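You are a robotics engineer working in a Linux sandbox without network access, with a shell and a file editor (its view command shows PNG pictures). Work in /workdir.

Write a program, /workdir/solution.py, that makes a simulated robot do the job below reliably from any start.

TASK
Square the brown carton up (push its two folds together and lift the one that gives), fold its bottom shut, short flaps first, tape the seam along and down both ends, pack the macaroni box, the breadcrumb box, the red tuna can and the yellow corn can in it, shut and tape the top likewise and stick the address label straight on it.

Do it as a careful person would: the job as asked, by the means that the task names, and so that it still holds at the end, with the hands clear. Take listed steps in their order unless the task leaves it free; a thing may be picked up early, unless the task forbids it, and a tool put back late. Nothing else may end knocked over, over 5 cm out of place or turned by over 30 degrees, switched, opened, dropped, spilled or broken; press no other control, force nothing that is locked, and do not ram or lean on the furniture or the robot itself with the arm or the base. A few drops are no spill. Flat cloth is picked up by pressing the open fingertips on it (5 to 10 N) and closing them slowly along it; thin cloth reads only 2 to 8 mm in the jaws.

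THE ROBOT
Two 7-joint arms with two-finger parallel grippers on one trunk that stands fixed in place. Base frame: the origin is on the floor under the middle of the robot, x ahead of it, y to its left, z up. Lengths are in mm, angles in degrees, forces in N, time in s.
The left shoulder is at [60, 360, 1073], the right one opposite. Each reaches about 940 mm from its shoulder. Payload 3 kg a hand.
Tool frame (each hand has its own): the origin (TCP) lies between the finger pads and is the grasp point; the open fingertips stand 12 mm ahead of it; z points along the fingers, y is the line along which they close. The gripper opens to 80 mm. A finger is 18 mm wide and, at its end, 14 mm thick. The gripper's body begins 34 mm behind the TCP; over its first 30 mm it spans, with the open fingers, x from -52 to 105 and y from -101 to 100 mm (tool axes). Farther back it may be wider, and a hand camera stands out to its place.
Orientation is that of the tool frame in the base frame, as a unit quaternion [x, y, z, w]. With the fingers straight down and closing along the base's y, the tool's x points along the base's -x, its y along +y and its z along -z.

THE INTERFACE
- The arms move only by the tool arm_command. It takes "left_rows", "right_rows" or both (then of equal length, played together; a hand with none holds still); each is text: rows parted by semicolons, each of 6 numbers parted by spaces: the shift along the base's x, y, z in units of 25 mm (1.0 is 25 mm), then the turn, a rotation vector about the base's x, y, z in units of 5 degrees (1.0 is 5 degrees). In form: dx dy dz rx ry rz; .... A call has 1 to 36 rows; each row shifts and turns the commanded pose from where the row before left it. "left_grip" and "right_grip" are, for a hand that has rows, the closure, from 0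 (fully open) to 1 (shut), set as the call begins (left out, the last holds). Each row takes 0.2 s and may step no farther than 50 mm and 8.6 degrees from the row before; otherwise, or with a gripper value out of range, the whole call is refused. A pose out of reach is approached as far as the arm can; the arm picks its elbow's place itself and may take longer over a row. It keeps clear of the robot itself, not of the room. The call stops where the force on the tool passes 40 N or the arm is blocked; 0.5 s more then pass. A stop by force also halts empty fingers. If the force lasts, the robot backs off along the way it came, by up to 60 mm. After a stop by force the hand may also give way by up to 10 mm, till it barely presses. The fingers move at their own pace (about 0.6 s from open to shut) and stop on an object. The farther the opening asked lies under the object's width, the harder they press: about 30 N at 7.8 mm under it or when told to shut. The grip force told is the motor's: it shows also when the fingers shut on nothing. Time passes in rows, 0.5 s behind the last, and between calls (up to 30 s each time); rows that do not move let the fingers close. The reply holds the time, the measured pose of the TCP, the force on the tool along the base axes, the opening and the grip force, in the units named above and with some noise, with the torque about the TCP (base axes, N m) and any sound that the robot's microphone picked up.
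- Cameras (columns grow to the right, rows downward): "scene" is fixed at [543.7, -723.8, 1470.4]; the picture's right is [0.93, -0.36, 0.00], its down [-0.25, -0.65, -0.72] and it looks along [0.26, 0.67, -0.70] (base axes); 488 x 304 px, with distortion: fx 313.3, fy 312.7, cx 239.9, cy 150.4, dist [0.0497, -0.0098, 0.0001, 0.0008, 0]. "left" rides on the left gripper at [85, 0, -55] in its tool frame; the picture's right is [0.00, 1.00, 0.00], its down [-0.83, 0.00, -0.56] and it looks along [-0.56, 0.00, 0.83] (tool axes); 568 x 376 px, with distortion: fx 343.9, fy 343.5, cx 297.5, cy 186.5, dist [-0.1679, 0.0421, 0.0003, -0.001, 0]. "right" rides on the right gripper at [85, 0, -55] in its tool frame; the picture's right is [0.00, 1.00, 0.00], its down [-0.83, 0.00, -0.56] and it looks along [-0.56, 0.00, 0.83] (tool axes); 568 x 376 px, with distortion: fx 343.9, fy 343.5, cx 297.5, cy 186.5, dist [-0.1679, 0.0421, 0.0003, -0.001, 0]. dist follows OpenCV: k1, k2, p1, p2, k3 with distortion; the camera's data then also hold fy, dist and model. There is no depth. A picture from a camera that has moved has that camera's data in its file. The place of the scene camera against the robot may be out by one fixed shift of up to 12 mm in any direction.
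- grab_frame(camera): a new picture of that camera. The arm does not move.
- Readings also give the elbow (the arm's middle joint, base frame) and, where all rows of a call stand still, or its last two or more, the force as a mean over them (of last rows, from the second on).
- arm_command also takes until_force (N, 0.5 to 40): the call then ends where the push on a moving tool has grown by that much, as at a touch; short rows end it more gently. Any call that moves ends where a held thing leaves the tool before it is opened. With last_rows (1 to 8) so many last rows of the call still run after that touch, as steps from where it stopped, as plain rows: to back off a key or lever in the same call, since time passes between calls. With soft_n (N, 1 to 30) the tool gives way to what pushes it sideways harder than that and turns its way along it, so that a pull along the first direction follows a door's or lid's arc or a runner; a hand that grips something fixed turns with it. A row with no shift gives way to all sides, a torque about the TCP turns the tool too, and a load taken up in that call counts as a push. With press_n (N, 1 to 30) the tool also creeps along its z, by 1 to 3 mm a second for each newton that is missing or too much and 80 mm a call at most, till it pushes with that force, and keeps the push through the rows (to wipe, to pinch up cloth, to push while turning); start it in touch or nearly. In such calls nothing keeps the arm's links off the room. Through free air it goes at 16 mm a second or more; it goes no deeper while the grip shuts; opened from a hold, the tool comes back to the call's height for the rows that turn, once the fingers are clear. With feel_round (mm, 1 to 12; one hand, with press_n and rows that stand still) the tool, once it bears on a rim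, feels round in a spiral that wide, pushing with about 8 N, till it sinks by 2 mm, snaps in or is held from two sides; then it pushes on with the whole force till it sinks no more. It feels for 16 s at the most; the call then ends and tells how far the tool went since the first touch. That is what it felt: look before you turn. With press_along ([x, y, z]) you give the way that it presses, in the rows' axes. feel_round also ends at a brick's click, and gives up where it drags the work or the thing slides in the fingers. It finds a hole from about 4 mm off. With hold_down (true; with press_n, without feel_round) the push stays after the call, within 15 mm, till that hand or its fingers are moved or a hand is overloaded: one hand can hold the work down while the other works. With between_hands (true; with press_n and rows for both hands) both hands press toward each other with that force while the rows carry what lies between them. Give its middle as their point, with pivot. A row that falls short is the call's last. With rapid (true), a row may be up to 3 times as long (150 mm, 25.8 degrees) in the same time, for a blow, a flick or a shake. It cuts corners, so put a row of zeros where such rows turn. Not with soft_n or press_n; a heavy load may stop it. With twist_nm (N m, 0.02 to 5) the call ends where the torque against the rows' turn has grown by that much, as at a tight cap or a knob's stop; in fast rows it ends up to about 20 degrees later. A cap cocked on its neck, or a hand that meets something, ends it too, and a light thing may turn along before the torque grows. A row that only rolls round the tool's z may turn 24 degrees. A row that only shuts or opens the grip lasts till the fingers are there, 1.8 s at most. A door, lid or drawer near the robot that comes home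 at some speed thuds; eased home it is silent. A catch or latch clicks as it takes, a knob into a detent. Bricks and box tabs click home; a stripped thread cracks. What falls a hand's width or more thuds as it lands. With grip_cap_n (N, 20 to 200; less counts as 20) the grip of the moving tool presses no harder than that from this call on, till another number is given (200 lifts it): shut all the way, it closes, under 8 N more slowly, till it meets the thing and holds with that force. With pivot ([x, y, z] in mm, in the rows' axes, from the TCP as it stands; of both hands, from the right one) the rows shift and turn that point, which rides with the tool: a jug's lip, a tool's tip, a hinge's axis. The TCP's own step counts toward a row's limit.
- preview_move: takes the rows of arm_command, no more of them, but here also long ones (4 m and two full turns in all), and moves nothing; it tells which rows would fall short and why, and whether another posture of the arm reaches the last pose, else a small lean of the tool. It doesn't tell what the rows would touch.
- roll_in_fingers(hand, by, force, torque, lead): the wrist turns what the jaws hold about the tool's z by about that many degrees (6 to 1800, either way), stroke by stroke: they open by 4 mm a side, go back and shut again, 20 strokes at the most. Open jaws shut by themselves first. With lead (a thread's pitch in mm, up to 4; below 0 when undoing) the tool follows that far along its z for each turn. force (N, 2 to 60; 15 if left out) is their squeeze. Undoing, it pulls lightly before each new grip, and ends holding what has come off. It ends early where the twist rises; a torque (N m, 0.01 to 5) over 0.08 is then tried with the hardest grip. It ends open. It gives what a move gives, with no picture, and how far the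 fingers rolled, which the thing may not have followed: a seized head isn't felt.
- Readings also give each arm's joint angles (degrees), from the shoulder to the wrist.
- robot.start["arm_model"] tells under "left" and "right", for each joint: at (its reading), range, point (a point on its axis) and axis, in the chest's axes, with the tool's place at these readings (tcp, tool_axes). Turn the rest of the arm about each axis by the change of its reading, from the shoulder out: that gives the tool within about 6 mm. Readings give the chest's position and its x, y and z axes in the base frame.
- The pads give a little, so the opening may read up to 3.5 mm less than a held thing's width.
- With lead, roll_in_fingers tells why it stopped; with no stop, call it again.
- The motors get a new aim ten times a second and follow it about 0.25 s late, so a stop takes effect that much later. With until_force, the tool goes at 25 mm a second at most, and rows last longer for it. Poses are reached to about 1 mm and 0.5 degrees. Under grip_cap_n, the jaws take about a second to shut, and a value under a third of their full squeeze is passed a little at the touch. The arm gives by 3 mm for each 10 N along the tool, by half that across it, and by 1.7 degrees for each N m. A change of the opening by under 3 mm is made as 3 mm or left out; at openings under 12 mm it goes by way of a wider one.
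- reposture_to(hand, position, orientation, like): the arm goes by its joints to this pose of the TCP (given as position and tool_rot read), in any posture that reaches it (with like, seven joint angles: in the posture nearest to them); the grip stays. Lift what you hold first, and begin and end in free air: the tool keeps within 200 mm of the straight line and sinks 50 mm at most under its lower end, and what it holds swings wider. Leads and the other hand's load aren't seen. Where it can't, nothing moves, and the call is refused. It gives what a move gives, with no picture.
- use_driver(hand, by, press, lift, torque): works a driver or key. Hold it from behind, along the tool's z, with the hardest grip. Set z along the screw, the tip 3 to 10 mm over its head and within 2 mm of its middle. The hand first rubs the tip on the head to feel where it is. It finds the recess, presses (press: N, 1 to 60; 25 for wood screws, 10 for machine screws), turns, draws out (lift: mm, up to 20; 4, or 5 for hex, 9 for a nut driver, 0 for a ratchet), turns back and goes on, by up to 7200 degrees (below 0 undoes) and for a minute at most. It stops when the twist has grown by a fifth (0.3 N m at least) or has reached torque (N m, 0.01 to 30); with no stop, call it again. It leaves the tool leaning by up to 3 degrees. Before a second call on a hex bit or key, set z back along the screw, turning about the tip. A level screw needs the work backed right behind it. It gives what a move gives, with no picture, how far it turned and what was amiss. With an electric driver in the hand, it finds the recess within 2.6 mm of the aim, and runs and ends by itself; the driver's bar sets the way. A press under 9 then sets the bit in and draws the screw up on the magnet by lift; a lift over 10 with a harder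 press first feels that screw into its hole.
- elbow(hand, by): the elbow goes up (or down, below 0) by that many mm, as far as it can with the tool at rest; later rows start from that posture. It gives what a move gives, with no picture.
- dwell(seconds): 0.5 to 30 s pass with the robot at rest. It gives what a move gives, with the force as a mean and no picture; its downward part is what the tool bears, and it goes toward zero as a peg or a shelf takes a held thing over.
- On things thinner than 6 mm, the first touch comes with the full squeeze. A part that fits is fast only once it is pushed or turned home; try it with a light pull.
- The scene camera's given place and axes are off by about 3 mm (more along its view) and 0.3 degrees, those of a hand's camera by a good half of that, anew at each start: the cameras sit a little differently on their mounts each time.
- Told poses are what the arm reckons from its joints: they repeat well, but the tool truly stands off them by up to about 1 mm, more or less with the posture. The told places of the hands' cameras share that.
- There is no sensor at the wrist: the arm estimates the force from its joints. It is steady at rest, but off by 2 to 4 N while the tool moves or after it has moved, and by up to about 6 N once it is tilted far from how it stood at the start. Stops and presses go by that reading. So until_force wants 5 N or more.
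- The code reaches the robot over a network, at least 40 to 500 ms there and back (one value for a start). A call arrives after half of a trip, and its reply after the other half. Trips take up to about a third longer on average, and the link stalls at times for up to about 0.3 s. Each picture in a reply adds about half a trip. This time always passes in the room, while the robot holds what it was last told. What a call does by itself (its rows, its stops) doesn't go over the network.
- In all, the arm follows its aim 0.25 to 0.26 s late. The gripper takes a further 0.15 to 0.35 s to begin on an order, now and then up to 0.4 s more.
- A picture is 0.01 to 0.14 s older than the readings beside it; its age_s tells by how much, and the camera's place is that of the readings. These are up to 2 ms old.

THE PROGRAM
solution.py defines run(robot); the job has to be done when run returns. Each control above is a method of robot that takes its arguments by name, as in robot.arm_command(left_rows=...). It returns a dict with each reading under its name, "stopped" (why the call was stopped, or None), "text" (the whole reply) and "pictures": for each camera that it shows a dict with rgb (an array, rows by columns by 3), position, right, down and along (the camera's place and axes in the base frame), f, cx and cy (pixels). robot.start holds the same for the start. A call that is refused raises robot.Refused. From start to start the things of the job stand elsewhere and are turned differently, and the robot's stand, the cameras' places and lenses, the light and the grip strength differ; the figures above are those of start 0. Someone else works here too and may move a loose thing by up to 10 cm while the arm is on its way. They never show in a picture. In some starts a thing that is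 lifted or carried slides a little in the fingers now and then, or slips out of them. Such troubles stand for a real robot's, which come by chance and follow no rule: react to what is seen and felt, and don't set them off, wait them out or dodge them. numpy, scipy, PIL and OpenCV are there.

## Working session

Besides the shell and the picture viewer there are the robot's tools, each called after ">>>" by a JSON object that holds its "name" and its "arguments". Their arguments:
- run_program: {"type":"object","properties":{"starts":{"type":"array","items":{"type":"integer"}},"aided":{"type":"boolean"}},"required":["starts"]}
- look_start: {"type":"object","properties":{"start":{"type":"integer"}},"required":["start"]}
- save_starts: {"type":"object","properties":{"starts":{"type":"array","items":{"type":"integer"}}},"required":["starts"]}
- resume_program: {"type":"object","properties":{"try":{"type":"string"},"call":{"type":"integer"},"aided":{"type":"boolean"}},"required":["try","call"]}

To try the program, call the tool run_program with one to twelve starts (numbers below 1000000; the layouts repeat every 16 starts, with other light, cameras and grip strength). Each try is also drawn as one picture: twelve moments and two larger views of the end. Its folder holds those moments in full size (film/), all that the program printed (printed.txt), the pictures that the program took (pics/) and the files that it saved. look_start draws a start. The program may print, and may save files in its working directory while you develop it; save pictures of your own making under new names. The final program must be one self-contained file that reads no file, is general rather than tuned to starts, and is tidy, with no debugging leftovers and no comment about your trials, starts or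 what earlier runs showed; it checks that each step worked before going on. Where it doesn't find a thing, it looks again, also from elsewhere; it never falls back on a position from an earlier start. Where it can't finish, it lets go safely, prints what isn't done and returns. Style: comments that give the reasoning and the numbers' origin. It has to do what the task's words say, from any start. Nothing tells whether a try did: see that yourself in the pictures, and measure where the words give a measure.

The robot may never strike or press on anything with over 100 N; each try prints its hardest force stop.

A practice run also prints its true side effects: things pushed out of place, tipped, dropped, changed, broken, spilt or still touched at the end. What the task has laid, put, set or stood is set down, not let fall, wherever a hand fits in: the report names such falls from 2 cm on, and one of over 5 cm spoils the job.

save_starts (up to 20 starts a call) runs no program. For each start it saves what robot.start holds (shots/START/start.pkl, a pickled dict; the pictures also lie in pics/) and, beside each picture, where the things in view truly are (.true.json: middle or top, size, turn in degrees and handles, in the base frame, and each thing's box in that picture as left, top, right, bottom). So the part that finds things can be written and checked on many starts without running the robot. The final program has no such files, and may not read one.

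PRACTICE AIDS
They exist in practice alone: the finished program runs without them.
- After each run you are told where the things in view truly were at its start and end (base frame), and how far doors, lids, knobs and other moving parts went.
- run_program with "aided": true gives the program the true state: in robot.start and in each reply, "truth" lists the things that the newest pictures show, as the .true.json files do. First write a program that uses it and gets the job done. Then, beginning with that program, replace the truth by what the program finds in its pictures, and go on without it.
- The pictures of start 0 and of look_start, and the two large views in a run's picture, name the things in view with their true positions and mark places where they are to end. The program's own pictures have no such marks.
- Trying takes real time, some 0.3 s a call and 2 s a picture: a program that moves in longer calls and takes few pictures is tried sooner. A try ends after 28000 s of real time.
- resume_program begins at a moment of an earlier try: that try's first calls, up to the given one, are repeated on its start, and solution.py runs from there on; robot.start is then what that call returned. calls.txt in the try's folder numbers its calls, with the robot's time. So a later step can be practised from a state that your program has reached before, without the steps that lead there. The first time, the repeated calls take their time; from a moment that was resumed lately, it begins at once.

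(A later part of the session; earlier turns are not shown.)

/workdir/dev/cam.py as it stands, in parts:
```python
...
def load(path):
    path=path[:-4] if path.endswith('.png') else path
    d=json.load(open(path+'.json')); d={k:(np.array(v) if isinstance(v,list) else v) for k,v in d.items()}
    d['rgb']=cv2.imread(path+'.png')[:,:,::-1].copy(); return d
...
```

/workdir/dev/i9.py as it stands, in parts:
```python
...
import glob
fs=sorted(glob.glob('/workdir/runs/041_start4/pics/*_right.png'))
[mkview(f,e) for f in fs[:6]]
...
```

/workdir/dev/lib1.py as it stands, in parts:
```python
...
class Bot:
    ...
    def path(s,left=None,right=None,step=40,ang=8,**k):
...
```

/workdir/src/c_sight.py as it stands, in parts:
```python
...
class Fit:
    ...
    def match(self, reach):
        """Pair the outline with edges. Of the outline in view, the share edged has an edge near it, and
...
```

View /workdir/runs/081_start209/film.png

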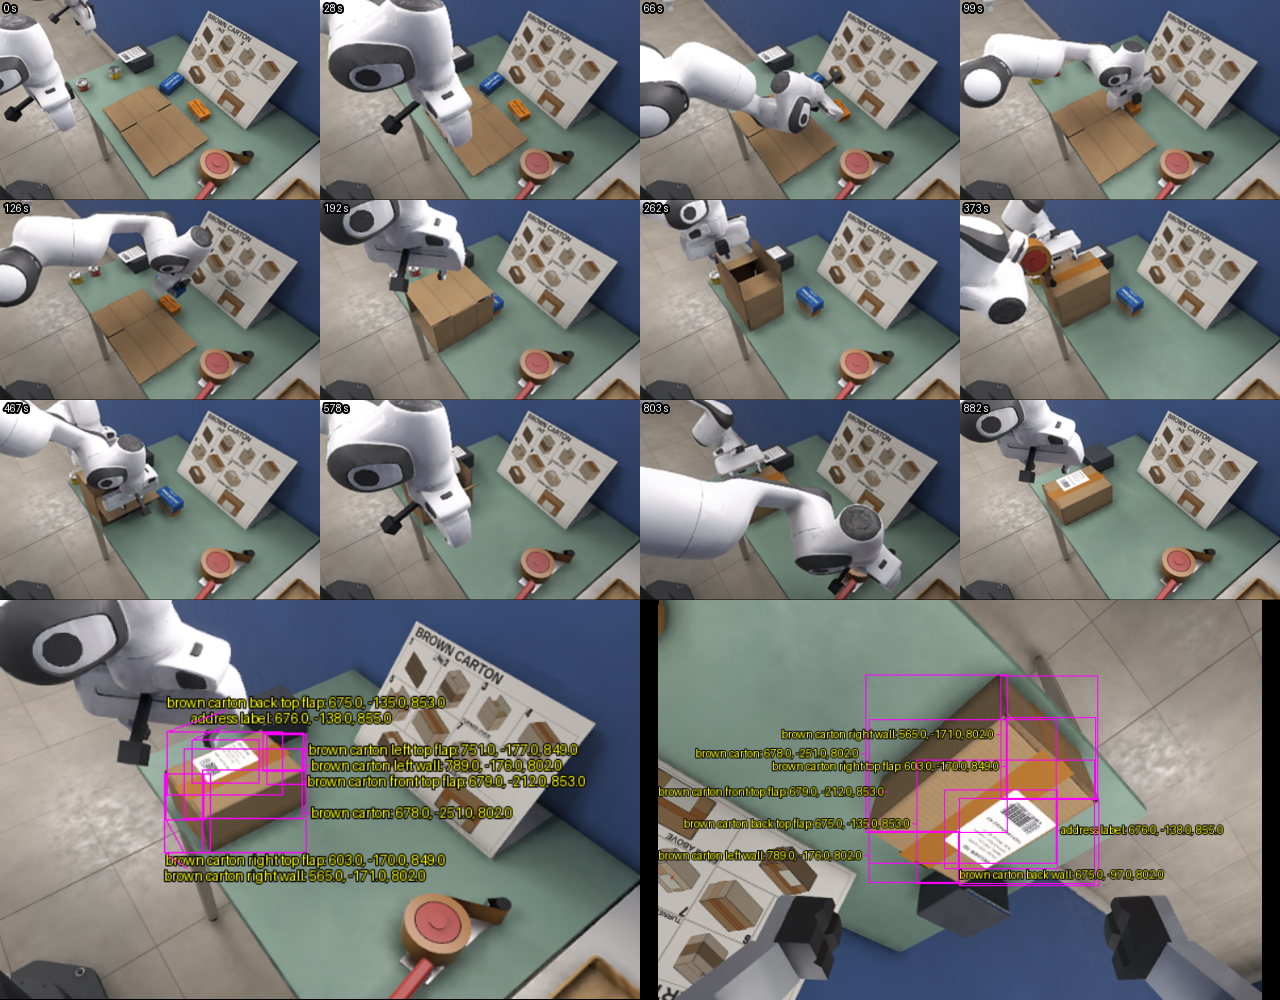

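```bash
cd /workdir && ls runs/081_start209/pics | grep png | tr '\n' ' '; cat dev/mont.py; cat dev/hooks.py | head -80
```

```text
000_left.png 000_right.png 000_scene.png 002_left.png 003_right.png 006_left.png 018_left.png 019_right.png 022_left.png 035_left.png 036_right.png 038_right.png 046_left.png 047_right.png 050_right.png 057_right.png 061_right.png 074_left.png 075_right.png 078_right.png 092_left.png 093_right.png 117_left.png 118_right.png 128_left.png 129_right.png 137_left.png 138_right.png 147_left.png 148_right.png 156_left.png 157_right.png 176_right.png 178_right.png 204_left.png 205_right.png 207_right.png 210_right.png 225_left.png 226_right.png 236_left.png 237_right.png 239_left.png 240_right.png 242_right.png 260_right.png 263_left.png 264_right.png 266_right.png 279_right.png 283_left.png 284_right.png 286_left.png 299_left.png 301_left.png 302_right.png 304_left.png 317_left.png 319_left.png 320_right.png 327_left.png 328_right.png 335_left.png 336_right.png 351_right.png 353_right.png 380_left.png 381_right.png 383_right.png 385_right.png 388_left.png 413_left.png 414_right.png #!/usr/bin/env python3
"""mont.py out cols scale files... (file may have :x0,y0,x1,y1 crop and :r rotate180)"""
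import sys,cv2,numpy as np,os
out=sys.argv[1]; cols=int(sys.argv[2]); sc=float(sys.argv[3]); ims=[]
for a in sys.argv[4:]:
    parts=a.split(':'); im=cv2.imread(parts[0])
    for p in parts[1:]:
        if p=='r': im=im[::-1,::-1].copy()
        else:
            x0,y0,x1,y1=map(int,p.split(',')); im=im[y0:y1,x0:x1]
    im=cv2.resize(im,None,fx=sc,fy=sc,interpolation=cv2.INTER_CUBIC if sc>1 else cv2.INTER_AREA)
    cv2.putText(im,os.path.basename(parts[0])[:-4],(3,14),0,0.5,(0,255,255),1)
    ims.append(im)
H=max(i.shape[0] for i in ims); W=max(i.shape[1] for i in ims)
rows=(len(ims)+cols-1)//cols
M=np.zeros((rows*H,cols*W,3),np.uint8)
for k,im in enumerate(ims): M[k//cols*H:k//cols*H+im.shape[0],k%cols*W:k%cols*W+im.shape[1]]=im
cv2.imwrite(out,M)

import pickle as _pk, time as _time
np.set_printoptions(precision=1, suppress=True, linewidth=220)
_log=open('log.txt','w'); _T0=_time.time()
def log(*a): print(*a,file=_log,flush=True)
Hands.n=0; Hands.quiet=False
_call=Hands.call
def _c(s,name,**k):
    r=_call(s,name,**k); s.n+=1
    if name=='grab_frame': log(f'#{s.n} pic {k["camera"]}'); s.shot=r
    elif name!='arm_command' and 'left_position' in r and 'hand' in k: show(s,k['hand'],name)
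    return r
Hands.call=_c
def show(s,h,tag=''):
    l=s.last
    import re
    txt=[x for x in l['text'].split('\n') if not re.match(r'(left|right)_[a-z_ ]+:|chest |t:|stops so far|(left|right) joints allow',x)]
    log(f"#{s.n} t{l['t']:.0f} {h[0]} {tag}",' '.join('%.1f'%v for v in l[h+'_position']),'F',' '.join('%.1f'%v for v in l[h+'_contact_force']),'T',' '.join('%.2f'%v for v in l[h+'_wrist_torque']),'g%.1f'%l[h+'_finger_gap'],'q',' '.join('%d'%x for x in l[h+'_joint angles']),' | '.join(txt).replace('the force on the tool changed by as much as was asked; the commanded pose now lies on the row\'s line, as far along as the tool got','UF')[:400])
_f=Hands.follow
def _fo(s,ways,**k):
    import sys
    f=sys._getframe(1); where=''
    while f and not where:
        if type(f.f_locals.get('self')).__name__=='Job': where='%s:%d'%(f.f_code.co_name[:9],f.f_lineno)
        f=f.f_back
    try: return _f(s,ways,**k)
    finally:
        for h,w in ways.items():
            p,rot=s.pose(h); show(s,h,where+' e%.1f/%.1f'%(np.linalg.norm(p-w[-1][0]),np.linalg.norm(turn_between(rot,w[-1][1]))))
Hands.follow=_fo
def truth(s,*keys):
    o=[]
    for t in s.shot.get('truth',[]):
        n=t['name']
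        if any(k in n for k in keys or ['']) and 'inside' not in n:
            n=n.replace('brown carton ','').replace(' flap','').replace('bottom','b').replace(' top',' t').replace(' wall',' W')
            o.append(f"{n} {t['now']:.0f}" + (f"@{[int(x) for x in t['centre']]}" if ' W' in n else '') if 'now' in t else f"{n} {[int(x) for x in t['centre']]} y{t['yaw']:.0f} t{t['tilt']}")
    if o: log('   TRUTH','; '.join(sorted(o)))
def pic(s,cam,*keys):
    p=s.look(cam); truth(s,*(keys or ['carton'])); return p
def mark(s,name,state=None):
    log('MARK',name,'call',s.n,'real %.0f'%(_time.time()-_T0))
    _pk.dump((s.n,s.aim,state),open('ck_%s.pkl'%name,'wb'))
def restore(s):
    s.n,s.aim,state=_pk.loads(_CK); return state
def tv(s,name):
    for t in s.last.get('truth',[]):
        if t['name']=='brown carton '+name or t['name']==name: return t
```

```bash
cd /workdir && cat > dev/ends.py <<'EOF'
#!/usr/bin/env python3
"""ends.py RUN: montage of the packed inside, the taped bottom and the finished top of each try (unaided ok)"""
import sys,glob,json,cv2,numpy as np,os
run=int(sys.argv[1]); tiles=[]
def meta(f): return json.load(open(f[:-4]+'.json'))
for d in sorted(glob.glob('/workdir/runs/%03d_start*'%run)):
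    pics=sorted(glob.glob(d+'/pics/*_left.png')+glob.glob(d+'/pics/*_right.png'))
    left=[f for f in pics if 'left' in os.path.basename(f)]
    inside=[f for f in left if meta(f)['along'][2]<-0.97 and 1050<meta(f)['position'][2]<1120]
    last=[f for f in pics if 'right' in os.path.basename(f)][-1]
    near=[f for f in pics if 'right' in os.path.basename(f) and abs(meta(f)['along'][2]+0.574)<0.08 and meta(f)['along'][0]>0.7]
    row=[]
    for f,crop in ((inside[-1] if inside else None,(130,40,470,340)),(near[0] if near else None,(130,40,470,340)),(near[-1] if near else None,(130,40,470,340)),(last,(130,40,470,340))):
        im=cv2.imread(f)[crop[1]:crop[3],crop[0]:crop[2]] if f else np.zeros((300,340,3),np.uint8)
        im=cv2.resize(im,None,fx=.6,fy=.6,interpolation=cv2.INTER_AREA); row.append(im)
    cv2.putText(row[0],d.split('start')[-1],(3,16),0,0.6,(0,255,255),2)
    tiles.append(np.hstack(row))
if len(tiles)%2: tiles.append(tiles[0]*0)
cv2.imwrite('/tmp/ends.png',np.vstack([np.hstack(tiles[i:i+2]) for i in range(0,len(tiles),2)]))
EOF
chmod +x dev/ends.py; python3 dev/ends.py 81
```

```text
(no output)
```

View /tmp/ends.png

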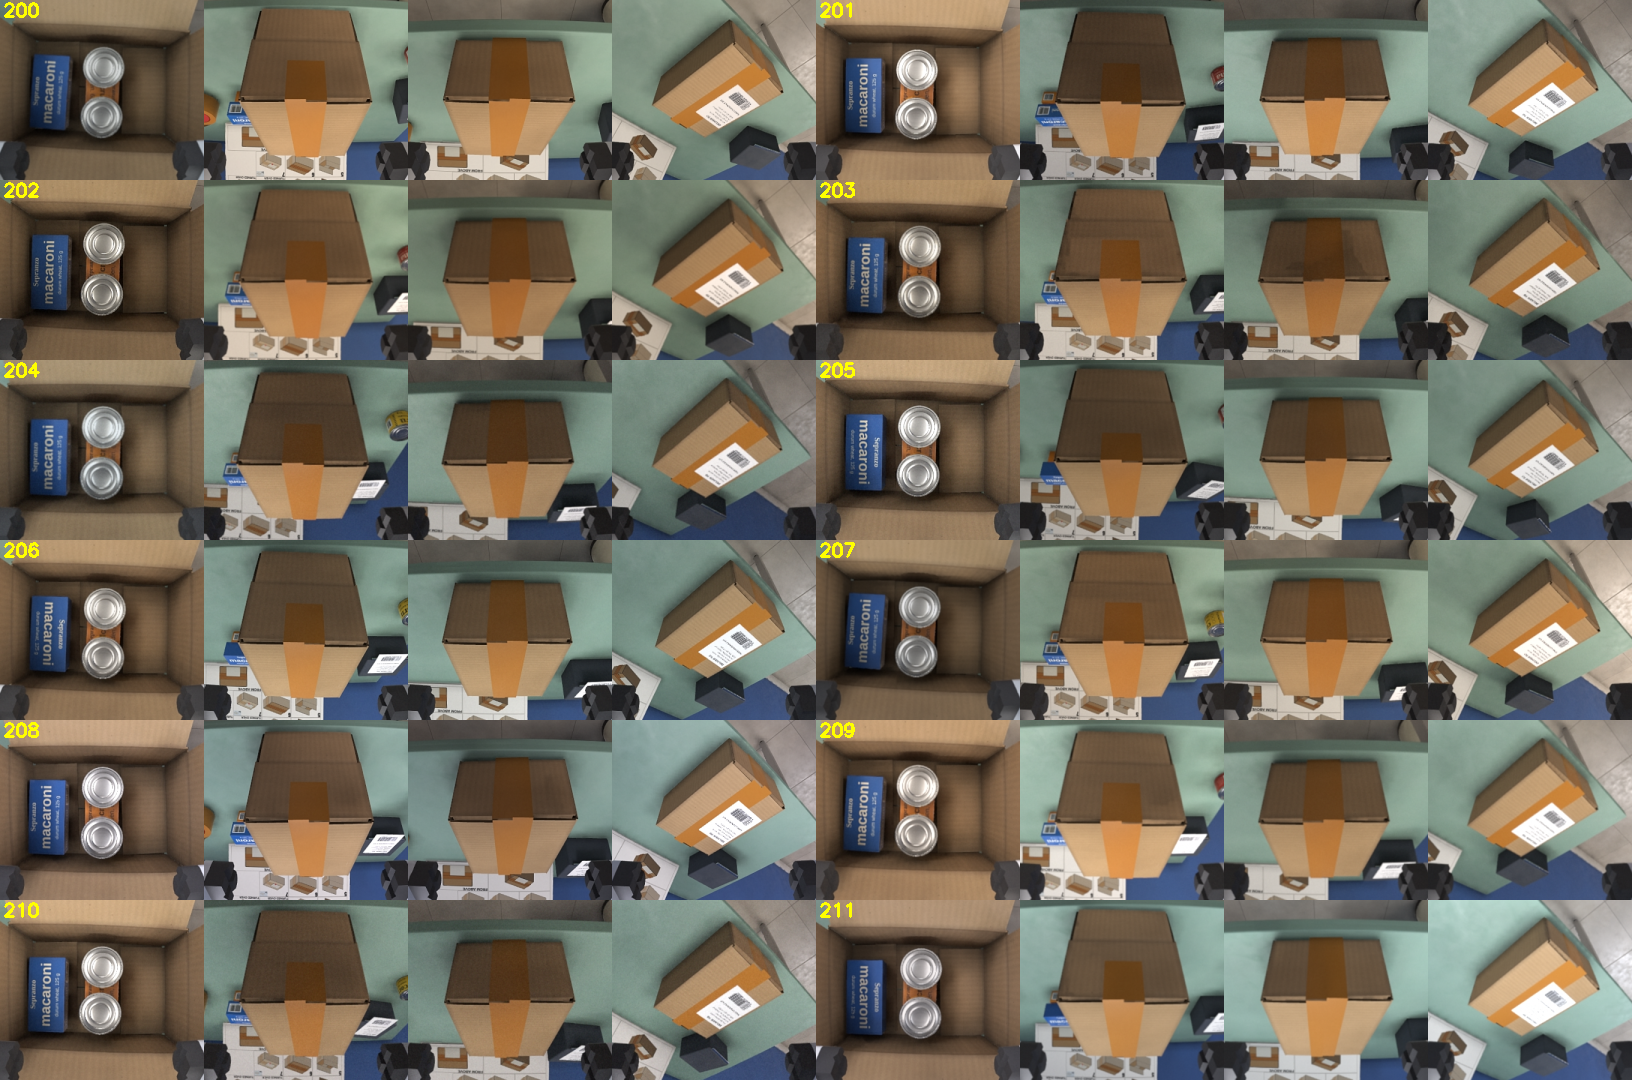

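```bash
cd /workdir && cat dev/m3.py; echo ----; cat dev/stubs.py | head -90; echo ---; cat dev/k4.py; echo; cat dev/sum; cat dev/g; cat dev/s
```

```text
def run(robot): play(robot,6)
----

# ---- logging of sight against truth
TRUTH={}
def _tr(s):
    TRUTH.clear()
    for t in s.last.get('truth',[]): TRUTH[t['name']]=t
_look=Job.look
def _lk(j,cam):
    v=_look(j,cam)
    for t in j.hands.shot.get('truth',[]): TRUTH[t['name']]=dict(t,n=j.hands.n)
    TRUTH['n']={'n':j.hands.n}
    truth(j.hands,'carton',' box',' can','gun','label')
    return v
Job.look=_lk
TN={MACARONI:'macaroni box',BREADCRUMBS:'breadcrumb box',TUNA:'red tuna can',CORN:'yellow corn can'}
def _t(n):
    t=TRUTH.get(n); return t if t and t['n']>=TRUTH['n']['n']-1 else None
def t_flat(views,guess=None):
    t=_t('brown carton'); return t and Frame((t['centre'][0],t['centre'][1],TABLE),t['yaw']+90).moved(0,-75,0)
def t_goods(views,name,guess=None):
    t=_t(TN[name]); return t and Frame(vec(*t['centre'])-Z*SIZES[name][2]/2,t['yaw'])
def t_gun(views,guess=None):
    t=_t('red tape gun'); return t and Frame(t['handles'][0],t['yaw'])
def t_label(views,guess=None):
    t=_t('address label'); return t and Frame(t['centre'],t['yaw']+90).moved(-57,0,0)
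def t_carton(views,guess,*a):
    t,b=_t('brown carton'),_t('brown carton back wall')
    return t and b and Frame((vec(*t['centre'])+b['centre'])/2*(1,1,0)+guess.origin*Z,t['yaw'])
t_tube=t_carton
_LAST=[None]; _bf=best_fit
def best_fit(*a,**k):
    _LAST[0]=_bf(*a,**k); return _LAST[0]
def _wrap(n):
    o=globals()['see_'+n]
    def w(views,*a):
        tag='SEE %s %s'%(n,a[0][:4] if n=='goods' else '')
        try: f=o(views,*a)
        except NotSeen as e: log(tag,'NOT',e); raise
        t=globals()['t_'+n](views,*a); l=_LAST[0]
        log(tag,f.origin,'y%.1f'%f.yaw,l.extras if len(l.extras) else '','q%.2f/%.2f/%d'%(l.edged,l.filled,l.points),'ERR %s %.1f'%(f.origin-t.origin,0 if getattr(f,'cylinder',0) else wrapped(f.yaw-t.yaw,180)) if t else '')
        return f
    globals()['see_'+n]=w
for _n in ('flat','goods','gun','label','carton','tube'): _wrap(_n)

def play(robot,until=None):
    import sys,types
    m=sys.modules['jobmod']=types.ModuleType('jobmod')
    for k in (Frame,Block,Eyes): k.__module__='jobmod'; setattr(m,k.__name__,k)
    job=Job(robot); first=0
    if _CK:
        first,state=restore(job.hands); job.__dict__.update(_pk.loads(state))
    for i,(name,step) in enumerate(job.steps()):
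        if i<first: continue
        log('STEP',i,name)
        try: step()
        except Exception as e:
            import traceback; log(traceback.format_exc()[-1200:]); print('FAILED',name,e)
            for c in (L,R,'scene'): robot.grab_frame(camera=c)
            break
        mark(job.hands,'s%d'%(i+1),(i+1,_pk.dumps({k:v for k,v in job.__dict__.items() if k!='hands'})))
        if i==until: break
    return job
def play0(robot):
    import sys,types
    m=sys.modules['jobmod']=types.ModuleType('jobmod')
    for k in (Frame,Block,Eyes): k.__module__='jobmod'; setattr(m,k.__name__,k)
    job=Job(robot); first,state=restore(job.hands); job.__dict__.update(_pk.loads(state)); return job
_sfg=see_fallen_gun
def see_fallen_gun(views):
    try: g=_sfg(views)
    except NotSeen as e: log('SEE fallen NOT',e); raise
    t=_t('red tape gun'); log('SEE fallen',g.origin,'y%.1f p%.1f r%.1f'%(g.yaw,g.pitch,g.roll),'ERR %s %.1f tilt %s'%(g.origin-t['handles'][0],wrapped(g.yaw-t['yaw']),t['tilt']) if t else '')
    return g
---
import random
SEED=1
def run(robot):
    try: go(robot)
    except Trouble as e: log('TROUBLE',e); [robot.grab_frame(camera=c) for c in (R,'scene')]
def go(robot):
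    job=play0(robot); h=job.hands; job.gun=None; rnd=random.Random(SEED)
    fo=Hands.follow
    class Cut(Exception): pass
    def drop(way):
        def follow(s,ways,**k):
            if R in ways and len(ways[R])>5:
                w=ways[R]; n=rnd.choice([i for i in range(len(w)-1) if w[i][0][1]<-390]); fo(s,{R:w[:n+1]},**k); log('DROP at',s.aim[R][0],n,len(w),way.__name__)
                k['gaps']={R:40}; fo(s,{R:w[n+1:n+3]},**k); s.wait(1.5); raise Cut
            return fo(s,ways,**k)
        Hands.follow=follow
        try: way()
        except Cut: pass
        finally: Hands.follow=fo
        h.call('grab_frame',camera='scene'); truth(h,'gun'); job.gun=None
    for i in range(14):
        job.carry_gun(lambda:None); log('TAKEN',i)
        if rnd.random()<0.5: drop(job.gun_to_carton)
        else:
            h.travel({R:job.roller(-60,100,70)},job.safe_height()); drop(job.gun_to_home)

#!/bin/bash
# sum RUN : one block per start with what was unusual
for d in $(ls -d /workdir/runs/$1_*); do f=$d/log.txt
echo "== ${d##*/}: $(cat $d/printed.txt | tr '\n' ' ' | cut -c1-150)"
grep -E "stopped|thud|NOT" $f | grep -v " UF" | sed 's/ F [-0-9. ]* T [-0-9. ]* g/ g/; s/ q [-0-9 ]*/ /; s/; the commanded.*//; s/\.[0-9] / /g' | cut -c1-150 | head -${N:-6}
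done
#!/bin/bash
# g RUNDIR : log with the gun's truth only
d=$(ls -d /workdir/runs/$1* | head -1)
sed -e 's/ T [-0-9. ]*g/ g/' -e 's/TRUTH.*\(red tape gun[^;]*\).*/TRUE \1/' $d/log.txt | grep -v " pic \|TRUTH" | cut -c1-${W:-150}
#!/bin/bash
# s run [from-pattern] : short log
f=$(ls -d /workdir/runs/$1*)/log.txt
grep -v TRUTH $f | grep -v '^ ' | sed 's/ T [-0-9. ]* g/ g/; s/ q [-0-9 ]*/ /; s/  */ /g; s/\.[0-9] / /g' | cut -c1-${W:-150}
```

```bash
cd /workdir && sed -i "4s|.*|src=''.join(open(f).read()+'\\\\n' for f in sorted(glob.glob('src/[a-y]_*.py'))).replace(\"raise Slipped('the carton was no longer between the hands')\",'pass')|" dev/dry.py && sed -n 4p dev/dry.py && echo 'def run(robot): play(robot)' > dev/m5.py && dev/b m5.py
```

```text
src=''.join(open(f).read()+'\n' for f in sorted(glob.glob('src/[a-y]_*.py'))).replace("raise Slipped('the carton was no longer between the hands')",'pass')
```

>>> {"name": "run_program", "arguments": {"starts": [209,207], "aided": true}}

```text
start 209: the program ran to its end; ended at 914 s after 376 calls; force stops 0; side effects: none; picture: runs/082_start209/film.png
truly, at the start (base frame, mm): brown carton middle [723.0, -275.0, 752.0], turned -90.0 degrees; macaroni box middle [915.0, -227.0, 770.0], turned -168.0 degrees; brown carton inside top [678.0, -275.0, 828.0], turned -90.0 degrees; breadcrumb box middle [909.0, -411.0, 767.0], turned -99.0 degrees; red tuna can middle [589.0, -2.0, 769.0], turned 174.0 degrees; yellow corn can middle [741.0, -17.0, 771.0], turned 44.0 degrees; address label middle [848.0, -5.0, 825.0], turned -90.0 degrees; label feeder middle [874.0, -5.0, 787.0], turned -90.0 degrees; brown carton front bottom flap middle [634.0, -275.0, 752.0], turned to 0.0 degrees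 (shut 90.0, open 0.0); brown carton left bottom flap middle [638.0, -240.0, 758.0], turned to 0.0 degrees (shut 90.0, open 0.0); brown carton back bottom flap middle [634.0, -425.0, 761.0], turned to 0.0 degrees (shut 90.0, open 0.0); brown carton right bottom flap middle [638.0, -460.0, 754.0], turned to -0.0 degrees (shut 90.0, open 0.0); brown carton left wall middle [723.0, -240.0, 758.0], turned to 2.0 degrees (shut 90.0, open 0.0); brown carton back wall middle [723.0, -425.0, 761.0], turned to 178.0 degrees (shut 90.0, open 0.0); brown carton left top flap middle [808.0, -240.0, 758.0], turned to 0.0 degrees (shut 90.0, open 0.0); brown carton right wall middle [723.0, -461.0, 754.0], turned to 2.0 degrees (shut 90.0, open 0.0)
truly, at the end (base frame, mm): brown carton middle [677.0, -250.0, 802.0], turned 178.0 degrees; address label middle [674.0, -138.0, 855.0], turned -92.0 degrees; brown carton right top flap middle [603.0, -169.0, 849.0], turned to 89.8 degrees (shut 90.0, open 0.0); brown carton back top flap middle [675.0, -135.0, 853.0], turned to 90.1 degrees (shut 90.0, open 0.0); brown carton front top flap middle [679.0, -212.0, 853.0], turned to 90.1 degrees (shut 90.0, open 0.0); brown carton right wall middle [565.0, -170.0, 802.0], turned to 87.4 degrees (shut 90.0, open 0.0); brown carton back wall middle [676.0, -96.0, 802.0], turned to 92.6 degrees (shut 90.0, open 0.0); brown carton left top flap middle [750.0, -177.0, 849.0], turned to 89.8 degrees (shut 90.0, open 0.0); brown carton left wall middle [788.0, -177.0, 802.0], turned to 87.4 degrees (shut 90.0, open 0.0)
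truly, parts that move: brown carton front bottom flap turns from 90 (shut) to 0 (open) degrees: 0 at the start, -63.3 to 90.3 on the way, 90 at the end; brown carton left bottom flap turns from 90 (shut) to 0 (open) degrees: 0 at the start, 0 to 126.9 on the way, 89.7 at the end; brown carton back bottom flap turns from 90 (shut) to 0 (open) degrees: 0 at the start, -62.3 to 90.3 on the way, 90 at the end; brown carton right bottom flap turns from 90 (shut) to 0 (open) degrees: -0 at the start, -2.3 to 126.4 on the way, 89.7 at the end; brown carton left wall turns from 90 (shut) to 0 (open) degrees: 2 at the start, 2 to 135 on the way, 87.4 at the end; brown carton back wall turns from 90 (shut) to 0 (open) degrees: 178 at the start, 45 to 178 on the way, 92.6 at the end; brown carton left top flap turns from 90 (shut) to 0 (open) degrees: 0 at the start, 0 to 112.5 on the way, 89.8 at the end; brown carton right wall turns from 90 (shut) to 0 (open) degrees: 2 at the start, 2 to 135 on the way, 87.4 at the end

start 207: the program ran to its end; ended at 1022 s after 354 calls; force stops 0; side effects: none; picture: runs/082_start207/film.png
truly, at the start (base frame, mm): brown carton middle [711.0, -248.0, 752.0], turned -105.0 degrees; macaroni box middle [895.0, -99.0, 770.0], turned -86.0 degrees; brown carton inside top [668.0, -236.0, 828.0], turned -105.0 degrees; breadcrumb box middle [905.0, -250.0, 767.0], turned -78.0 degrees; red tuna can middle [766.0, -46.0, 769.0], turned 28.0 degrees; yellow corn can middle [737.0, 47.0, 771.0], turned 3.0 degrees; address label middle [878.0, 41.0, 825.0], turned -83.0 degrees; brown carton back bottom flap middle [587.0, -370.0, 761.0], turned to 0.0 degrees (shut 90.0, open 0.0); brown carton right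 bottom flap middle [582.0, -405.0, 754.0], turned to -0.0 degrees (shut 90.0, open 0.0); brown carton back wall middle [673.0, -393.0, 761.0], turned to 178.0 degrees (shut 90.0, open 0.0); brown carton front bottom flap middle [625.0, -225.0, 752.0], turned to 0.0 degrees (shut 90.0, open 0.0); brown carton left bottom flap middle [638.0, -192.0, 758.0], turned to 0.0 degrees (shut 90.0, open 0.0); brown carton right wall middle [664.0, -427.0, 754.0], turned to 2.0 degrees (shut 90.0, open 0.0); brown carton left wall middle [720.0, -214.0, 758.0], turned to 2.0 degrees (shut 90.0, open 0.0); brown carton back top flap middle [759.0, -415.0, 761.0], turned to 0.0 degrees (shut 90.0, open 0.0); brown carton right top flap middle [747.0, -448.0, 754.0], turned to -0.0 degrees (shut 90.0, open 0.0)
truly, at the end (base frame, mm): brown carton middle [678.0, -249.0, 802.0], turned 179.0 degrees; address label middle [674.0, -138.0, 855.0], turned -91.0 degrees; brown carton right top flap middle [602.0, -169.0, 849.0], turned to 89.9 degrees (shut 90.0, open 0.0); brown carton back top flap middle [673.0, -134.0, 853.0], turned to 90.2 degrees (shut 90.0, open 0.0); brown carton front top flap middle [678.0, -211.0, 853.0], turned to 90.2 degrees (shut 90.0, open 0.0); brown carton right wall middle [564.0, -170.0, 802.0], turned to 87.4 degrees (shut 90.0, open 0.0); brown carton back wall middle [674.0, -95.0, 802.0], turned to 92.6 degrees (shut 90.0, open 0.0); brown carton left top flap middle [749.0, -175.0, 849.0], turned to 89.9 degrees (shut 90.0, open 0.0); brown carton left wall middle [788.0, -174.0, 802.0], turned to 87.4 degrees (shut 90.0, open 0.0)
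truly, parts that move: brown carton back bottom flap turns from 90 (shut) to 0 (open) degrees: 0 at the start, -63.6 to 90.3 on the way, 90 at the end; brown carton right bottom flap turns from 90 (shut) to 0 (open) degrees: -0 at the start, -1.2 to 127.8 on the way, 89.7 at the end; brown carton back wall turns from 90 (shut) to 0 (open) degrees: 178 at the start, 45 to 178 on the way, 92.6 at the end; brown carton front bottom flap turns from 90 (shut) to 0 (open) degrees: 0 at the start, -63.3 to 90.3 on the way, 90 at the end; brown carton left bottom flap turns from 90 (shut) to 0 (open) degrees: 0 at the start, 0 to 128.2 on the way, 89.7 at the end; brown carton right wall turns from 90 (shut) to 0 (open) degrees: 2 at the start, 2 to 135 on the way, 87.4 at the end; brown carton left wall turns from 90 (shut) to 0 (open) degrees: 2 at the start, 2 to 135 on the way, 87.4 at the end; brown carton back top flap turns from 90 (shut) to 0 (open) degrees: 0 at the start, -83.1 to 90.3 on the way, 90.2 at the end
```

```bash
cd /workdir && cat > dev/align.py <<'EOF'
#!/usr/bin/env python3
"""align.py A B: compare the calls of two tries (B has a log)"""
import sys,re,difflib,glob
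def calls(r):
    d=glob.glob('/workdir/runs/'+r)[0]; t0=0; o=[]
    for l in open(d+'/calls.txt'):
        p=l.split(); t=float(p[1]); o.append((int(p[0]),t,t-t0,p[3])); t0=t
    return d,o
(da,a),(db,b)=calls(sys.argv[1]),calls(sys.argv[2])
where={}
for l in open(db+'/log.txt'):
    m=re.match(r'#(\d+) t\d+ (\w) (\S+)',l)
    if m: where[int(m[1])]=m[2]+' '+m[3]
import numpy as np
n,m=len(a),len(b); D=np.zeros((n+1,m+1)); D[:,0]=np.arange(n+1); D[0]=np.arange(m+1)
def c(x,y): return 3 if x[3]!=y[3] else min(1.8,abs(x[2]-y[2])/(0.5+0.2*y[2]))
for i in range(n):
    for j in range(m): D[i+1,j+1]=min(D[i,j]+c(a[i],b[j]),D[i,j+1]+1,D[i+1,j]+1)
i,j,o=n,m,[]
while i or j:
    if i and j and abs(D[i,j]-D[i-1,j-1]-c(a[i-1],b[j-1]))<1e-9:
        if c(a[i-1],b[j-1])>0.8: o.append('A#%d t%.0f %.1f vs B#%d %.1f %s'%(*a[i-1][:3],j,b[j-1][2],where.get(j,b[j-1][3])))
        i-=1;j-=1
    elif i and abs(D[i,j]-D[i-1,j]-1)<1e-9: o.append('A#%d t%.0f %.1f only %s'%a[i-1]); i-=1
    else: o.append('   B#%d %.1f only %s'%(j,b[j-1][2],where.get(j,b[j-1][3]))); j-=1
print('\n'.join(o[::-1]))
EOF
python3 dev/align.py 081_start209 082_start209; N=8 dev/sum 082
```

```text
   B#38 0.2 only grab_frame
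   B#39 6.9 only l travel_al:963
   B#41 1.6 only r slide_goo:1115
   B#42 1.4 only r slide_goo:1116
   B#44 1.7 only r slide_goo:1121
   B#45 1.4 only r slide_goo:1122
   B#46 0.2 only grab_frame
   B#47 5.7 only r from_abov:896
   B#48 0.1 only grab_frame
   B#50 6.7 only l travel_al:963
   B#51 0.2 only grab_frame
A#149 t344 1.4 vs B#160 2.4 r take_gun:1497
A#205 t483 1.8 vs B#216 1.1 r pick:1025
A#206 t486 2.8 vs B#217 2.0 r pick:1026
A#251 t574 1.2 vs B#262 2.0 l pack:1683
A#293 t700 1.8 vs B#304 1.0 r shut_long:1422
A#296 t711 3.0 vs B#307 2.2 r shut_long:1425
A#346 t843 2.5 vs B#357 1.8 l lay_label:1798
== 082_start207: 
== 082_start209: 
SEE goods brea NOT did not see the breadcrumb box
```

```bash
cd /workdir && sed -n '1497p;1025p;1026p;1683p;1422p;1425p;1798p' solution.py; sed -n '145,153p;249,256p' runs/081_start209/calls.txt | tr '\n' ';'; echo; W=130 dev/s 082_start209 | grep -E "^#(15[89]|16[0-3]|26[0-7]) "; cat > /tmp/peek.py <<'EOF'
def run(robot):
    print(' | '.join(l for l in robot.start['text'].split('\n') if 'stop' in l or 'position' in l or 'contact' in l or 'gap' in l)[:700])
EOF
cp /tmp/peek.py solution.py
```

```text
            hands.move(hand, away(pose, 35, aside), gap=thing.size[1] + 16)
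            if hands.take_hold(hand, pose, thing.size[1]):
        hands.follow({L: [push(L, spread, 15)], R: [from_side(carton, R, 0, 3, 55, 55)]})
        hands.move(R, from_side(carton, R, 0, 22, 27, 55), from_side(carton, R, 0, 28, 120, 55), step=20)
        if hands.take_hold(R, on_handle(self.gun), 22, back=on_handle(self.gun_home)):
                    hands.move(hand, at(14, 70, 12), step=20)
        hands.move(L, pinch(self.label, -5, 42), step=6)
145 339.3 s arm_command;146 339.4 s grab_frame;147 340.8 s arm_command;148 343.0 s arm_command;149 344.4 s arm_command;150 345.6 s arm_command;151 348.1 s arm_command;152 353.3 s arm_command;153 354.1 s arm_command;249 569.7 s arm_command;250 572.7 s arm_command;251 573.9 s arm_command;252 577.9 s arm_command;253 579.8 s arm_command;254 581.0 s arm_command;255 584.2 s arm_command;256 585.7 s arm_command;
#158 t370 r take_gun:1496 e0.3/0 712 -669 819 F 0 0 -0 g60 
#159 t373 r take_gun:1497 e0.3/0 712 -669 778 F -1 1 -0 g60 
#160 t375 r take_gun:1497 e0.4/0 712 -670 779 F 0 0 -0 g22 
#161 t377 r take_gun:1498 e0.9/0 712 -669 813 F -1 0 -4 g22 
#162 t379 r gun_to_ca:1574 e0.3/0 712 -526 814 F -0 1 -4 g22 
#163 t384 r gun_to_ca:1575 e0.6/0 835 -173 1154 F -1 1 -5 g22 
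#260 t600 l pick:1028 e0.7/0 675 133 865 F 1 1 -1 g54 
#261 t603 l pack:1682 e0.6/0 686 -197 990 F 0 1 -0 g54 
#262 t605 l pack:1683 e1.2/0 686 -198 935 F 0 1 -1 g54 
#263 t609 l pack:1684 e1.1/0 675 -198 855 F 0 0 -1 g54 
#264 t611 l lay:1728 e1.7/0 671 -198 824 F -0 1 -1 g54 
#265 t612 l lay:1729 e1.2/0 671 -198 824 F 0 1 -0 g68 
#266 t616 l pack:1690 e1.3/0 674 -197 995 F 0 0 -1 g68 
#267 t617 l travel_al:963 e1.2/0 675 -134 1000 F 0 0 -0 g80 
#267 t617 r travel_al:963 e0.6/0 520 -515 1100 F 0 -0 0 g80 
```

>>> {"name": "resume_program", "arguments": {"try": "081_start209", "call": 149}}

```text
start 209: the program ran to its end; ended at 344 s after 0 calls; force stops 1, the hardest at 40 N; side effects: kit carton back bottom is still touched; kit carton front bottom is still touched; kit tape gun is still touched; picture: runs/083_start209/film.png
truly, at the start (base frame, mm): brown carton middle [723.0, -275.0, 752.0], turned -90.0 degrees; macaroni box middle [915.0, -227.0, 770.0], turned -168.0 degrees; brown carton inside top [678.0, -275.0, 828.0], turned -90.0 degrees; breadcrumb box middle [909.0, -411.0, 767.0], turned -99.0 degrees; red tuna can middle [589.0, -2.0, 769.0], turned 174.0 degrees; yellow corn can middle [741.0, -17.0, 771.0], turned 44.0 degrees; address label middle [848.0, -5.0, 825.0], turned -90.0 degrees; label feeder middle [874.0, -5.0, 787.0], turned -90.0 degrees; brown carton front bottom flap middle [634.0, -275.0, 752.0], turned to 0.0 degrees (shut 90.0, open 0.0); brown carton left bottom flap middle [638.0, -240.0, 758.0], turned to 0.0 degrees (shut 90.0, open 0.0); brown carton back bottom flap middle [634.0, -425.0, 761.0], turned to 0.0 degrees (shut 90.0, open 0.0); brown carton right bottom flap middle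 [638.0, -460.0, 754.0], turned to -0.0 degrees (shut 90.0, open 0.0); brown carton left wall middle [723.0, -240.0, 758.0], turned to 2.0 degrees (shut 90.0, open 0.0); brown carton back wall middle [723.0, -425.0, 761.0], turned to 178.0 degrees (shut 90.0, open 0.0); brown carton left top flap middle [808.0, -240.0, 758.0], turned to 0.0 degrees (shut 90.0, open 0.0); brown carton right wall middle [723.0, -461.0, 754.0], turned to 2.0 degrees (shut 90.0, open 0.0)
truly, at the end (base frame, mm): brown carton middle [669.0, -254.0, 876.0], turned 0.0 degrees; macaroni box middle [828.0, -319.0, 804.0], turned -88.0 degrees; brown carton inside top [669.0, -177.0, 921.0], turned 0.0 degrees; breadcrumb box middle [828.0, -320.0, 767.0], turned -89.0 degrees; red tuna can middle [676.0, 54.0, 769.0], turned 174.0 degrees; yellow corn can middle [586.0, 56.0, 771.0], turned -46.0 degrees; address label middle [848.0, -5.0, 825.0], turned -90.0 degrees; brown carton left bottom flap middle [599.0, -178.0, 923.0], turned to 90.0 degrees (shut 90.0, open 0.0); red tape gun middle [747.0, -646.0, 779.0], turned 10.0 degrees; brown carton left wall middle [560.0, -177.0, 876.0], turned to 87.4 degrees (shut 90.0, open 0.0); brown carton front bottom flap middle [669.0, -216.0, 927.0], turned to 90.3 degrees (shut 90.0, open 0.0); brown carton back bottom flap middle [676.0, -138.0, 927.0], turned to 90.3 degrees (shut 90.0, open 0.0); brown carton back wall middle [676.0, -100.0, 876.0], turned to 92.6 degrees (shut 90.0, open 0.0); brown carton right bottom flap middle [746.0, -176.0, 923.0], turned to 90.0 degrees (shut 90.0, open 0.0); brown carton left top flap middle [560.0, -177.0, 791.0], turned to -0.0 degrees (shut 90.0, open 0.0); brown carton front top flap middle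 [669.0, -253.0, 788.0], turned to 1.4 degrees (shut 90.0, open 0.0)
truly, parts that move: brown carton front bottom flap turns from 90 (shut) to 0 (open) degrees: 0 at the start, -62.6 to 90.3 on the way, 90.3 at the end; brown carton left bottom flap turns from 90 (shut) to 0 (open) degrees: 0 at the start, 0 to 123.2 on the way, 90 at the end; brown carton back bottom flap turns from 90 (shut) to 0 (open) degrees: 0 at the start, -62.3 to 90.3 on the way, 90.3 at the end; brown carton right bottom flap turns from 90 (shut) to 0 (open) degrees: -0 at the start, -2.5 to 126.2 on the way, 90 at the end; brown carton left wall turns from 90 (shut) to 0 (open) degrees: 2 at the start, 2 to 135 on the way, 87.4 at the end; brown carton back wall turns from 90 (shut) to 0 (open) degrees: 178 at the start, 45 to 178 on the way, 92.6 at the end; brown carton left top flap turns from 90 (shut) to 0 (open) degrees: 0 at the start, 0 to 0 on the way, -0 at the end; brown carton right wall turns from 90 (shut) to 0 (open) degrees: 2 at the start, 2 to 135 on the way, 87.4 at the end
left_position: [599.2, -173.5, 942.7] | left_contact_force: [0.1, 1.2, 19.1] | left_finger_gap: 61.6 | right_position: [712.8, -669.4, 779.8] | right_contact_force: [1.5, -0.2, 1.7] | right_finger_gap: 22.0 | chest position: [-0.4, 0.0, 1073.1] | stops so far: 1, the hardest at 40 N
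```

```bash
cd /workdir && grep " UF" runs/082_start209/log.txt | sed 's/ T [-0-9. ]* g/ g/; s/ q [-0-9 ]*/ /' | cut -c1-110; paste <(awk '{printf "%d %.1f\n",$1,$2-t; t=$2}' runs/081_start209/calls.txt | sed -n '1,37p') <(awk '{printf "%d %.1f\n",$1,$2-t; t=$2}' runs/082_start209/calls.txt | sed -n '1,37p') | awk '{d=$2-$4; if (d>0.3||d<-0.3) print}' | tr '\n' ';'; echo; paste <(awk '{printf "%d %.1f\n",$1,$2-t; t=$2}' runs/081_start209/calls.txt | sed -n '41,150p') <(awk '{printf "%d %.1f\n",$1,$2-t; t=$2}' runs/082_start209/calls.txt | sed -n '52,161p') | awk '{d=$2-$4; if (d>0.3||d<-0.3) print}' | tr '\n' ';'
```

```text
#33 t52 r slide_fla:1209 e12.9/0.3 722.5 -351.5 774.9 F 0.3 0.1 0.4 g80.0 stopped in row 1 (right hand): UF
#66 t124 r shift_goo:1068 e0.8/0.2 827.4 -320.6 780.0 F 0.0 0.4 0.6 g48.8 stopped in row 1 (right hand): UF
#87 t168 l lift_fold:1263 e8.8/0.4 661.2 -144.7 762.5 F 0.0 1.5 1.2 g48.0 stopped in row 2 (left hand): UF

50 1.6	61 1.2;55 1.6	66 2.0;70 1.4	81 1.0;76 2.8	87 3.1;95 5.3	106 6.1;99 2.2	110 3.0;126 2.2	137 3.0;129 5.2	140 5.6;138 2.0	149 2.6;149 1.4	160 2.4;150 1.2	161 1.9;
```

>>> {"name": "resume_program", "arguments": {"try": "081_start209", "call": 75}}

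```text
start 209: the program ran to its end; ended at 140 s after 0 calls; force stops 0; side effects: none; picture: runs/084_start209/film.png
truly, at the start (base frame, mm): brown carton middle [723.0, -275.0, 752.0], turned -90.0 degrees; macaroni box middle [915.0, -227.0, 770.0], turned -168.0 degrees; brown carton inside top [678.0, -275.0, 828.0], turned -90.0 degrees; breadcrumb box middle [909.0, -411.0, 767.0], turned -99.0 degrees; red tuna can middle [589.0, -2.0, 769.0], turned 174.0 degrees; yellow corn can middle [741.0, -17.0, 771.0], turned 44.0 degrees; address label middle [848.0, -5.0, 825.0], turned -90.0 degrees; label feeder middle [874.0, -5.0, 787.0], turned -90.0 degrees; brown carton front bottom flap middle [634.0, -275.0, 752.0], turned to 0.0 degrees (shut 90.0, open 0.0); brown carton left bottom flap middle [638.0, -240.0, 758.0], turned to 0.0 degrees (shut 90.0, open 0.0); brown carton back bottom flap middle [634.0, -425.0, 761.0], turned to 0.0 degrees (shut 90.0, open 0.0); brown carton right bottom flap middle [638.0, -460.0, 754.0], turned to -0.0 degrees (shut 90.0, open 0.0); brown carton left wall middle [723.0, -240.0, 758.0], turned to 2.0 degrees (shut 90.0, open 0.0); brown carton back wall middle [723.0, -425.0, 761.0], turned to 178.0 degrees (shut 90.0, open 0.0); brown carton left top flap middle [808.0, -240.0, 758.0], turned to 0.0 degrees (shut 90.0, open 0.0); brown carton right wall middle [723.0, -461.0, 754.0], turned to 2.0 degrees (shut 90.0, open 0.0)
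truly, at the end (base frame, mm): brown carton middle [672.0, -270.0, 752.0], turned -90.0 degrees; macaroni box middle [828.0, -319.0, 804.0], turned -88.0 degrees; brown carton inside top [627.0, -270.0, 828.0], turned -90.0 degrees; breadcrumb box middle [828.0, -320.0, 767.0], turned -89.0 degrees; red tuna can middle [676.0, 54.0, 769.0], turned 174.0 degrees; yellow corn can middle [586.0, 56.0, 771.0], turned -46.0 degrees; address label middle [848.0, -5.0, 825.0], turned -90.0 degrees; brown carton left wall middle [672.0, -235.0, 758.0], turned to 2.0 degrees (shut 90.0, open 0.0); brown carton left bottom flap middle [587.0, -235.0, 758.0], turned to 0.0 degrees (shut 90.0, open 0.0); brown carton left top flap middle [757.0, -236.0, 758.0], turned to 0.0 degrees (shut 90.0, open 0.0); brown carton back wall middle [672.0, -420.0, 761.0], turned to 178.0 degrees (shut 90.0, open 0.0); red tape gun middle [747.0, -646.0, 779.0], turned 10.0 degrees; brown carton right bottom flap middle [587.0, -455.0, 754.0], turned to -0.0 degrees (shut 90.0, open 0.0); brown carton front bottom flap middle [583.0, -270.0, 752.0], turned to 0.0 degrees (shut 90.0, open 0.0); brown carton back bottom flap middle [583.0, -420.0, 761.0], turned to 0.0 degrees (shut 90.0, open 0.0); brown carton back top flap middle [760.0, -421.0, 761.0], turned to 0.0 degrees (shut 90.0, open 0.0)
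truly, parts that move: brown carton front bottom flap turns from 90 (shut) to 0 (open) degrees: 0 at the start, 0 to 0 on the way, 0 at the end; brown carton left bottom flap turns from 90 (shut) to 0 (open) degrees: 0 at the start, 0 to 0 on the way, 0 at the end; brown carton back bottom flap turns from 90 (shut) to 0 (open) degrees: 0 at the start, 0 to 0 on the way, 0 at the end; brown carton right bottom flap turns from 90 (shut) to 0 (open) degrees: -0 at the start, -0 to -0 on the way, -0 at the end; brown carton left wall turns from 90 (shut) to 0 (open) degrees: 2 at the start, 2 to 2 on the way, 2 at the end; brown carton back wall turns from 90 (shut) to 0 (open) degrees: 178 at the start, 178 to 178 on the way, 178 at the end; brown carton left top flap turns from 90 (shut) to 0 (open) degrees: 0 at the start, 0 to 0 on the way, 0 at the end; brown carton right wall turns from 90 (shut) to 0 (open) degrees: 2 at the start, 2 to 2 on the way, 2 at the end
left_position: [664.6, -146.3, 813.4] | left_contact_force: [0.5, 0.9, 0.3] | left_finger_gap: 48.0 | right_position: [671.0, -548.0, 821.3] | right_contact_force: [0.1, 0.8, 0.8] | right_finger_gap: 48.0 | chest position: [-0.4, 0.0, 1073.1]
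```

>>> {"name": "resume_program", "arguments": {"try": "081_start209", "call": 76}}

```text
start 209: the program ran to its end; ended at 142 s after 0 calls; force stops 1, the hardest at 40 N; side effects: none; picture: runs/085_start209/film.png
truly, at the start (base frame, mm): brown carton middle [723.0, -275.0, 752.0], turned -90.0 degrees; macaroni box middle [915.0, -227.0, 770.0], turned -168.0 degrees; brown carton inside top [678.0, -275.0, 828.0], turned -90.0 degrees; breadcrumb box middle [909.0, -411.0, 767.0], turned -99.0 degrees; red tuna can middle [589.0, -2.0, 769.0], turned 174.0 degrees; yellow corn can middle [741.0, -17.0, 771.0], turned 44.0 degrees; address label middle [848.0, -5.0, 825.0], turned -90.0 degrees; label feeder middle [874.0, -5.0, 787.0], turned -90.0 degrees; brown carton front bottom flap middle [634.0, -275.0, 752.0], turned to 0.0 degrees (shut 90.0, open 0.0); brown carton left bottom flap middle [638.0, -240.0, 758.0], turned to 0.0 degrees (shut 90.0, open 0.0); brown carton back bottom flap middle [634.0, -425.0, 761.0], turned to 0.0 degrees (shut 90.0, open 0.0); brown carton right bottom flap middle [638.0, -460.0, 754.0], turned to -0.0 degrees (shut 90.0, open 0.0); brown carton left wall middle [723.0, -240.0, 758.0], turned to 2.0 degrees (shut 90.0, open 0.0); brown carton back wall middle [723.0, -425.0, 761.0], turned to 178.0 degrees (shut 90.0, open 0.0); brown carton left top flap middle [808.0, -240.0, 758.0], turned to 0.0 degrees (shut 90.0, open 0.0); brown carton right wall middle [723.0, -461.0, 754.0], turned to 2.0 degrees (shut 90.0, open 0.0)
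truly, at the end (base frame, mm): brown carton middle [672.0, -270.0, 752.0], turned -90.0 degrees; macaroni box middle [828.0, -319.0, 804.0], turned -88.0 degrees; brown carton inside top [627.0, -270.0, 828.0], turned -90.0 degrees; breadcrumb box middle [828.0, -320.0, 767.0], turned -89.0 degrees; red tuna can middle [676.0, 54.0, 769.0], turned 174.0 degrees; yellow corn can middle [586.0, 56.0, 771.0], turned -46.0 degrees; address label middle [848.0, -5.0, 825.0], turned -90.0 degrees; brown carton left wall middle [672.0, -235.0, 758.0], turned to 2.0 degrees (shut 90.0, open 0.0); brown carton left bottom flap middle [587.0, -235.0, 758.0], turned to 0.0 degrees (shut 90.0, open 0.0); brown carton left top flap middle [757.0, -236.0, 758.0], turned to 0.0 degrees (shut 90.0, open 0.0); brown carton back wall middle [672.0, -420.0, 761.0], turned to 178.0 degrees (shut 90.0, open 0.0); brown carton right bottom flap middle [587.0, -455.0, 754.0], turned to -0.0 degrees (shut 90.0, open 0.0); red tape gun middle [747.0, -646.0, 779.0], turned 10.0 degrees; brown carton front bottom flap middle [583.0, -270.0, 752.0], turned to 0.0 degrees (shut 90.0, open 0.0); brown carton front top flap middle [761.0, -271.0, 752.0], turned to 0.1 degrees (shut 90.0, open 0.0); brown carton back bottom flap middle [583.0, -420.0, 761.0], turned to 0.0 degrees (shut 90.0, open 0.0)
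truly, parts that move: brown carton front bottom flap turns from 90 (shut) to 0 (open) degrees: 0 at the start, 0 to 0 on the way, 0 at the end; brown carton left bottom flap turns from 90 (shut) to 0 (open) degrees: 0 at the start, 0 to 0 on the way, 0 at the end; brown carton back bottom flap turns from 90 (shut) to 0 (open) degrees: 0 at the start, 0 to 0 on the way, 0 at the end; brown carton right bottom flap turns from 90 (shut) to 0 (open) degrees: -0 at the start, -0 to -0 on the way, -0 at the end; brown carton left wall turns from 90 (shut) to 0 (open) degrees: 2 at the start, 2 to 2 on the way, 2 at the end; brown carton back wall turns from 90 (shut) to 0 (open) degrees: 178 at the start, 178 to 178 on the way, 178 at the end; brown carton left top flap turns from 90 (shut) to 0 (open) degrees: 0 at the start, 0 to 0 on the way, 0 at the end; brown carton right wall turns from 90 (shut) to 0 (open) degrees: 2 at the start, 2 to 2 on the way, 2 at the end
left_position: [665.1, -144.5, 762.6] | left_contact_force: [-0.2, 2.6, 0.6] | left_finger_gap: 48.0 | right_position: [670.8, -547.8, 820.9] | right_contact_force: [0.5, 0.2, 0.0] | right_finger_gap: 48.0 | chest position: [-0.0, -0.1, 1073.1] | stops so far: 1, the hardest at 40 N | stopped in row 2 (left hand): the force on the tool passed its limit at 40 N (the readings are from after the stop); the commanded pose is now the measured one
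```

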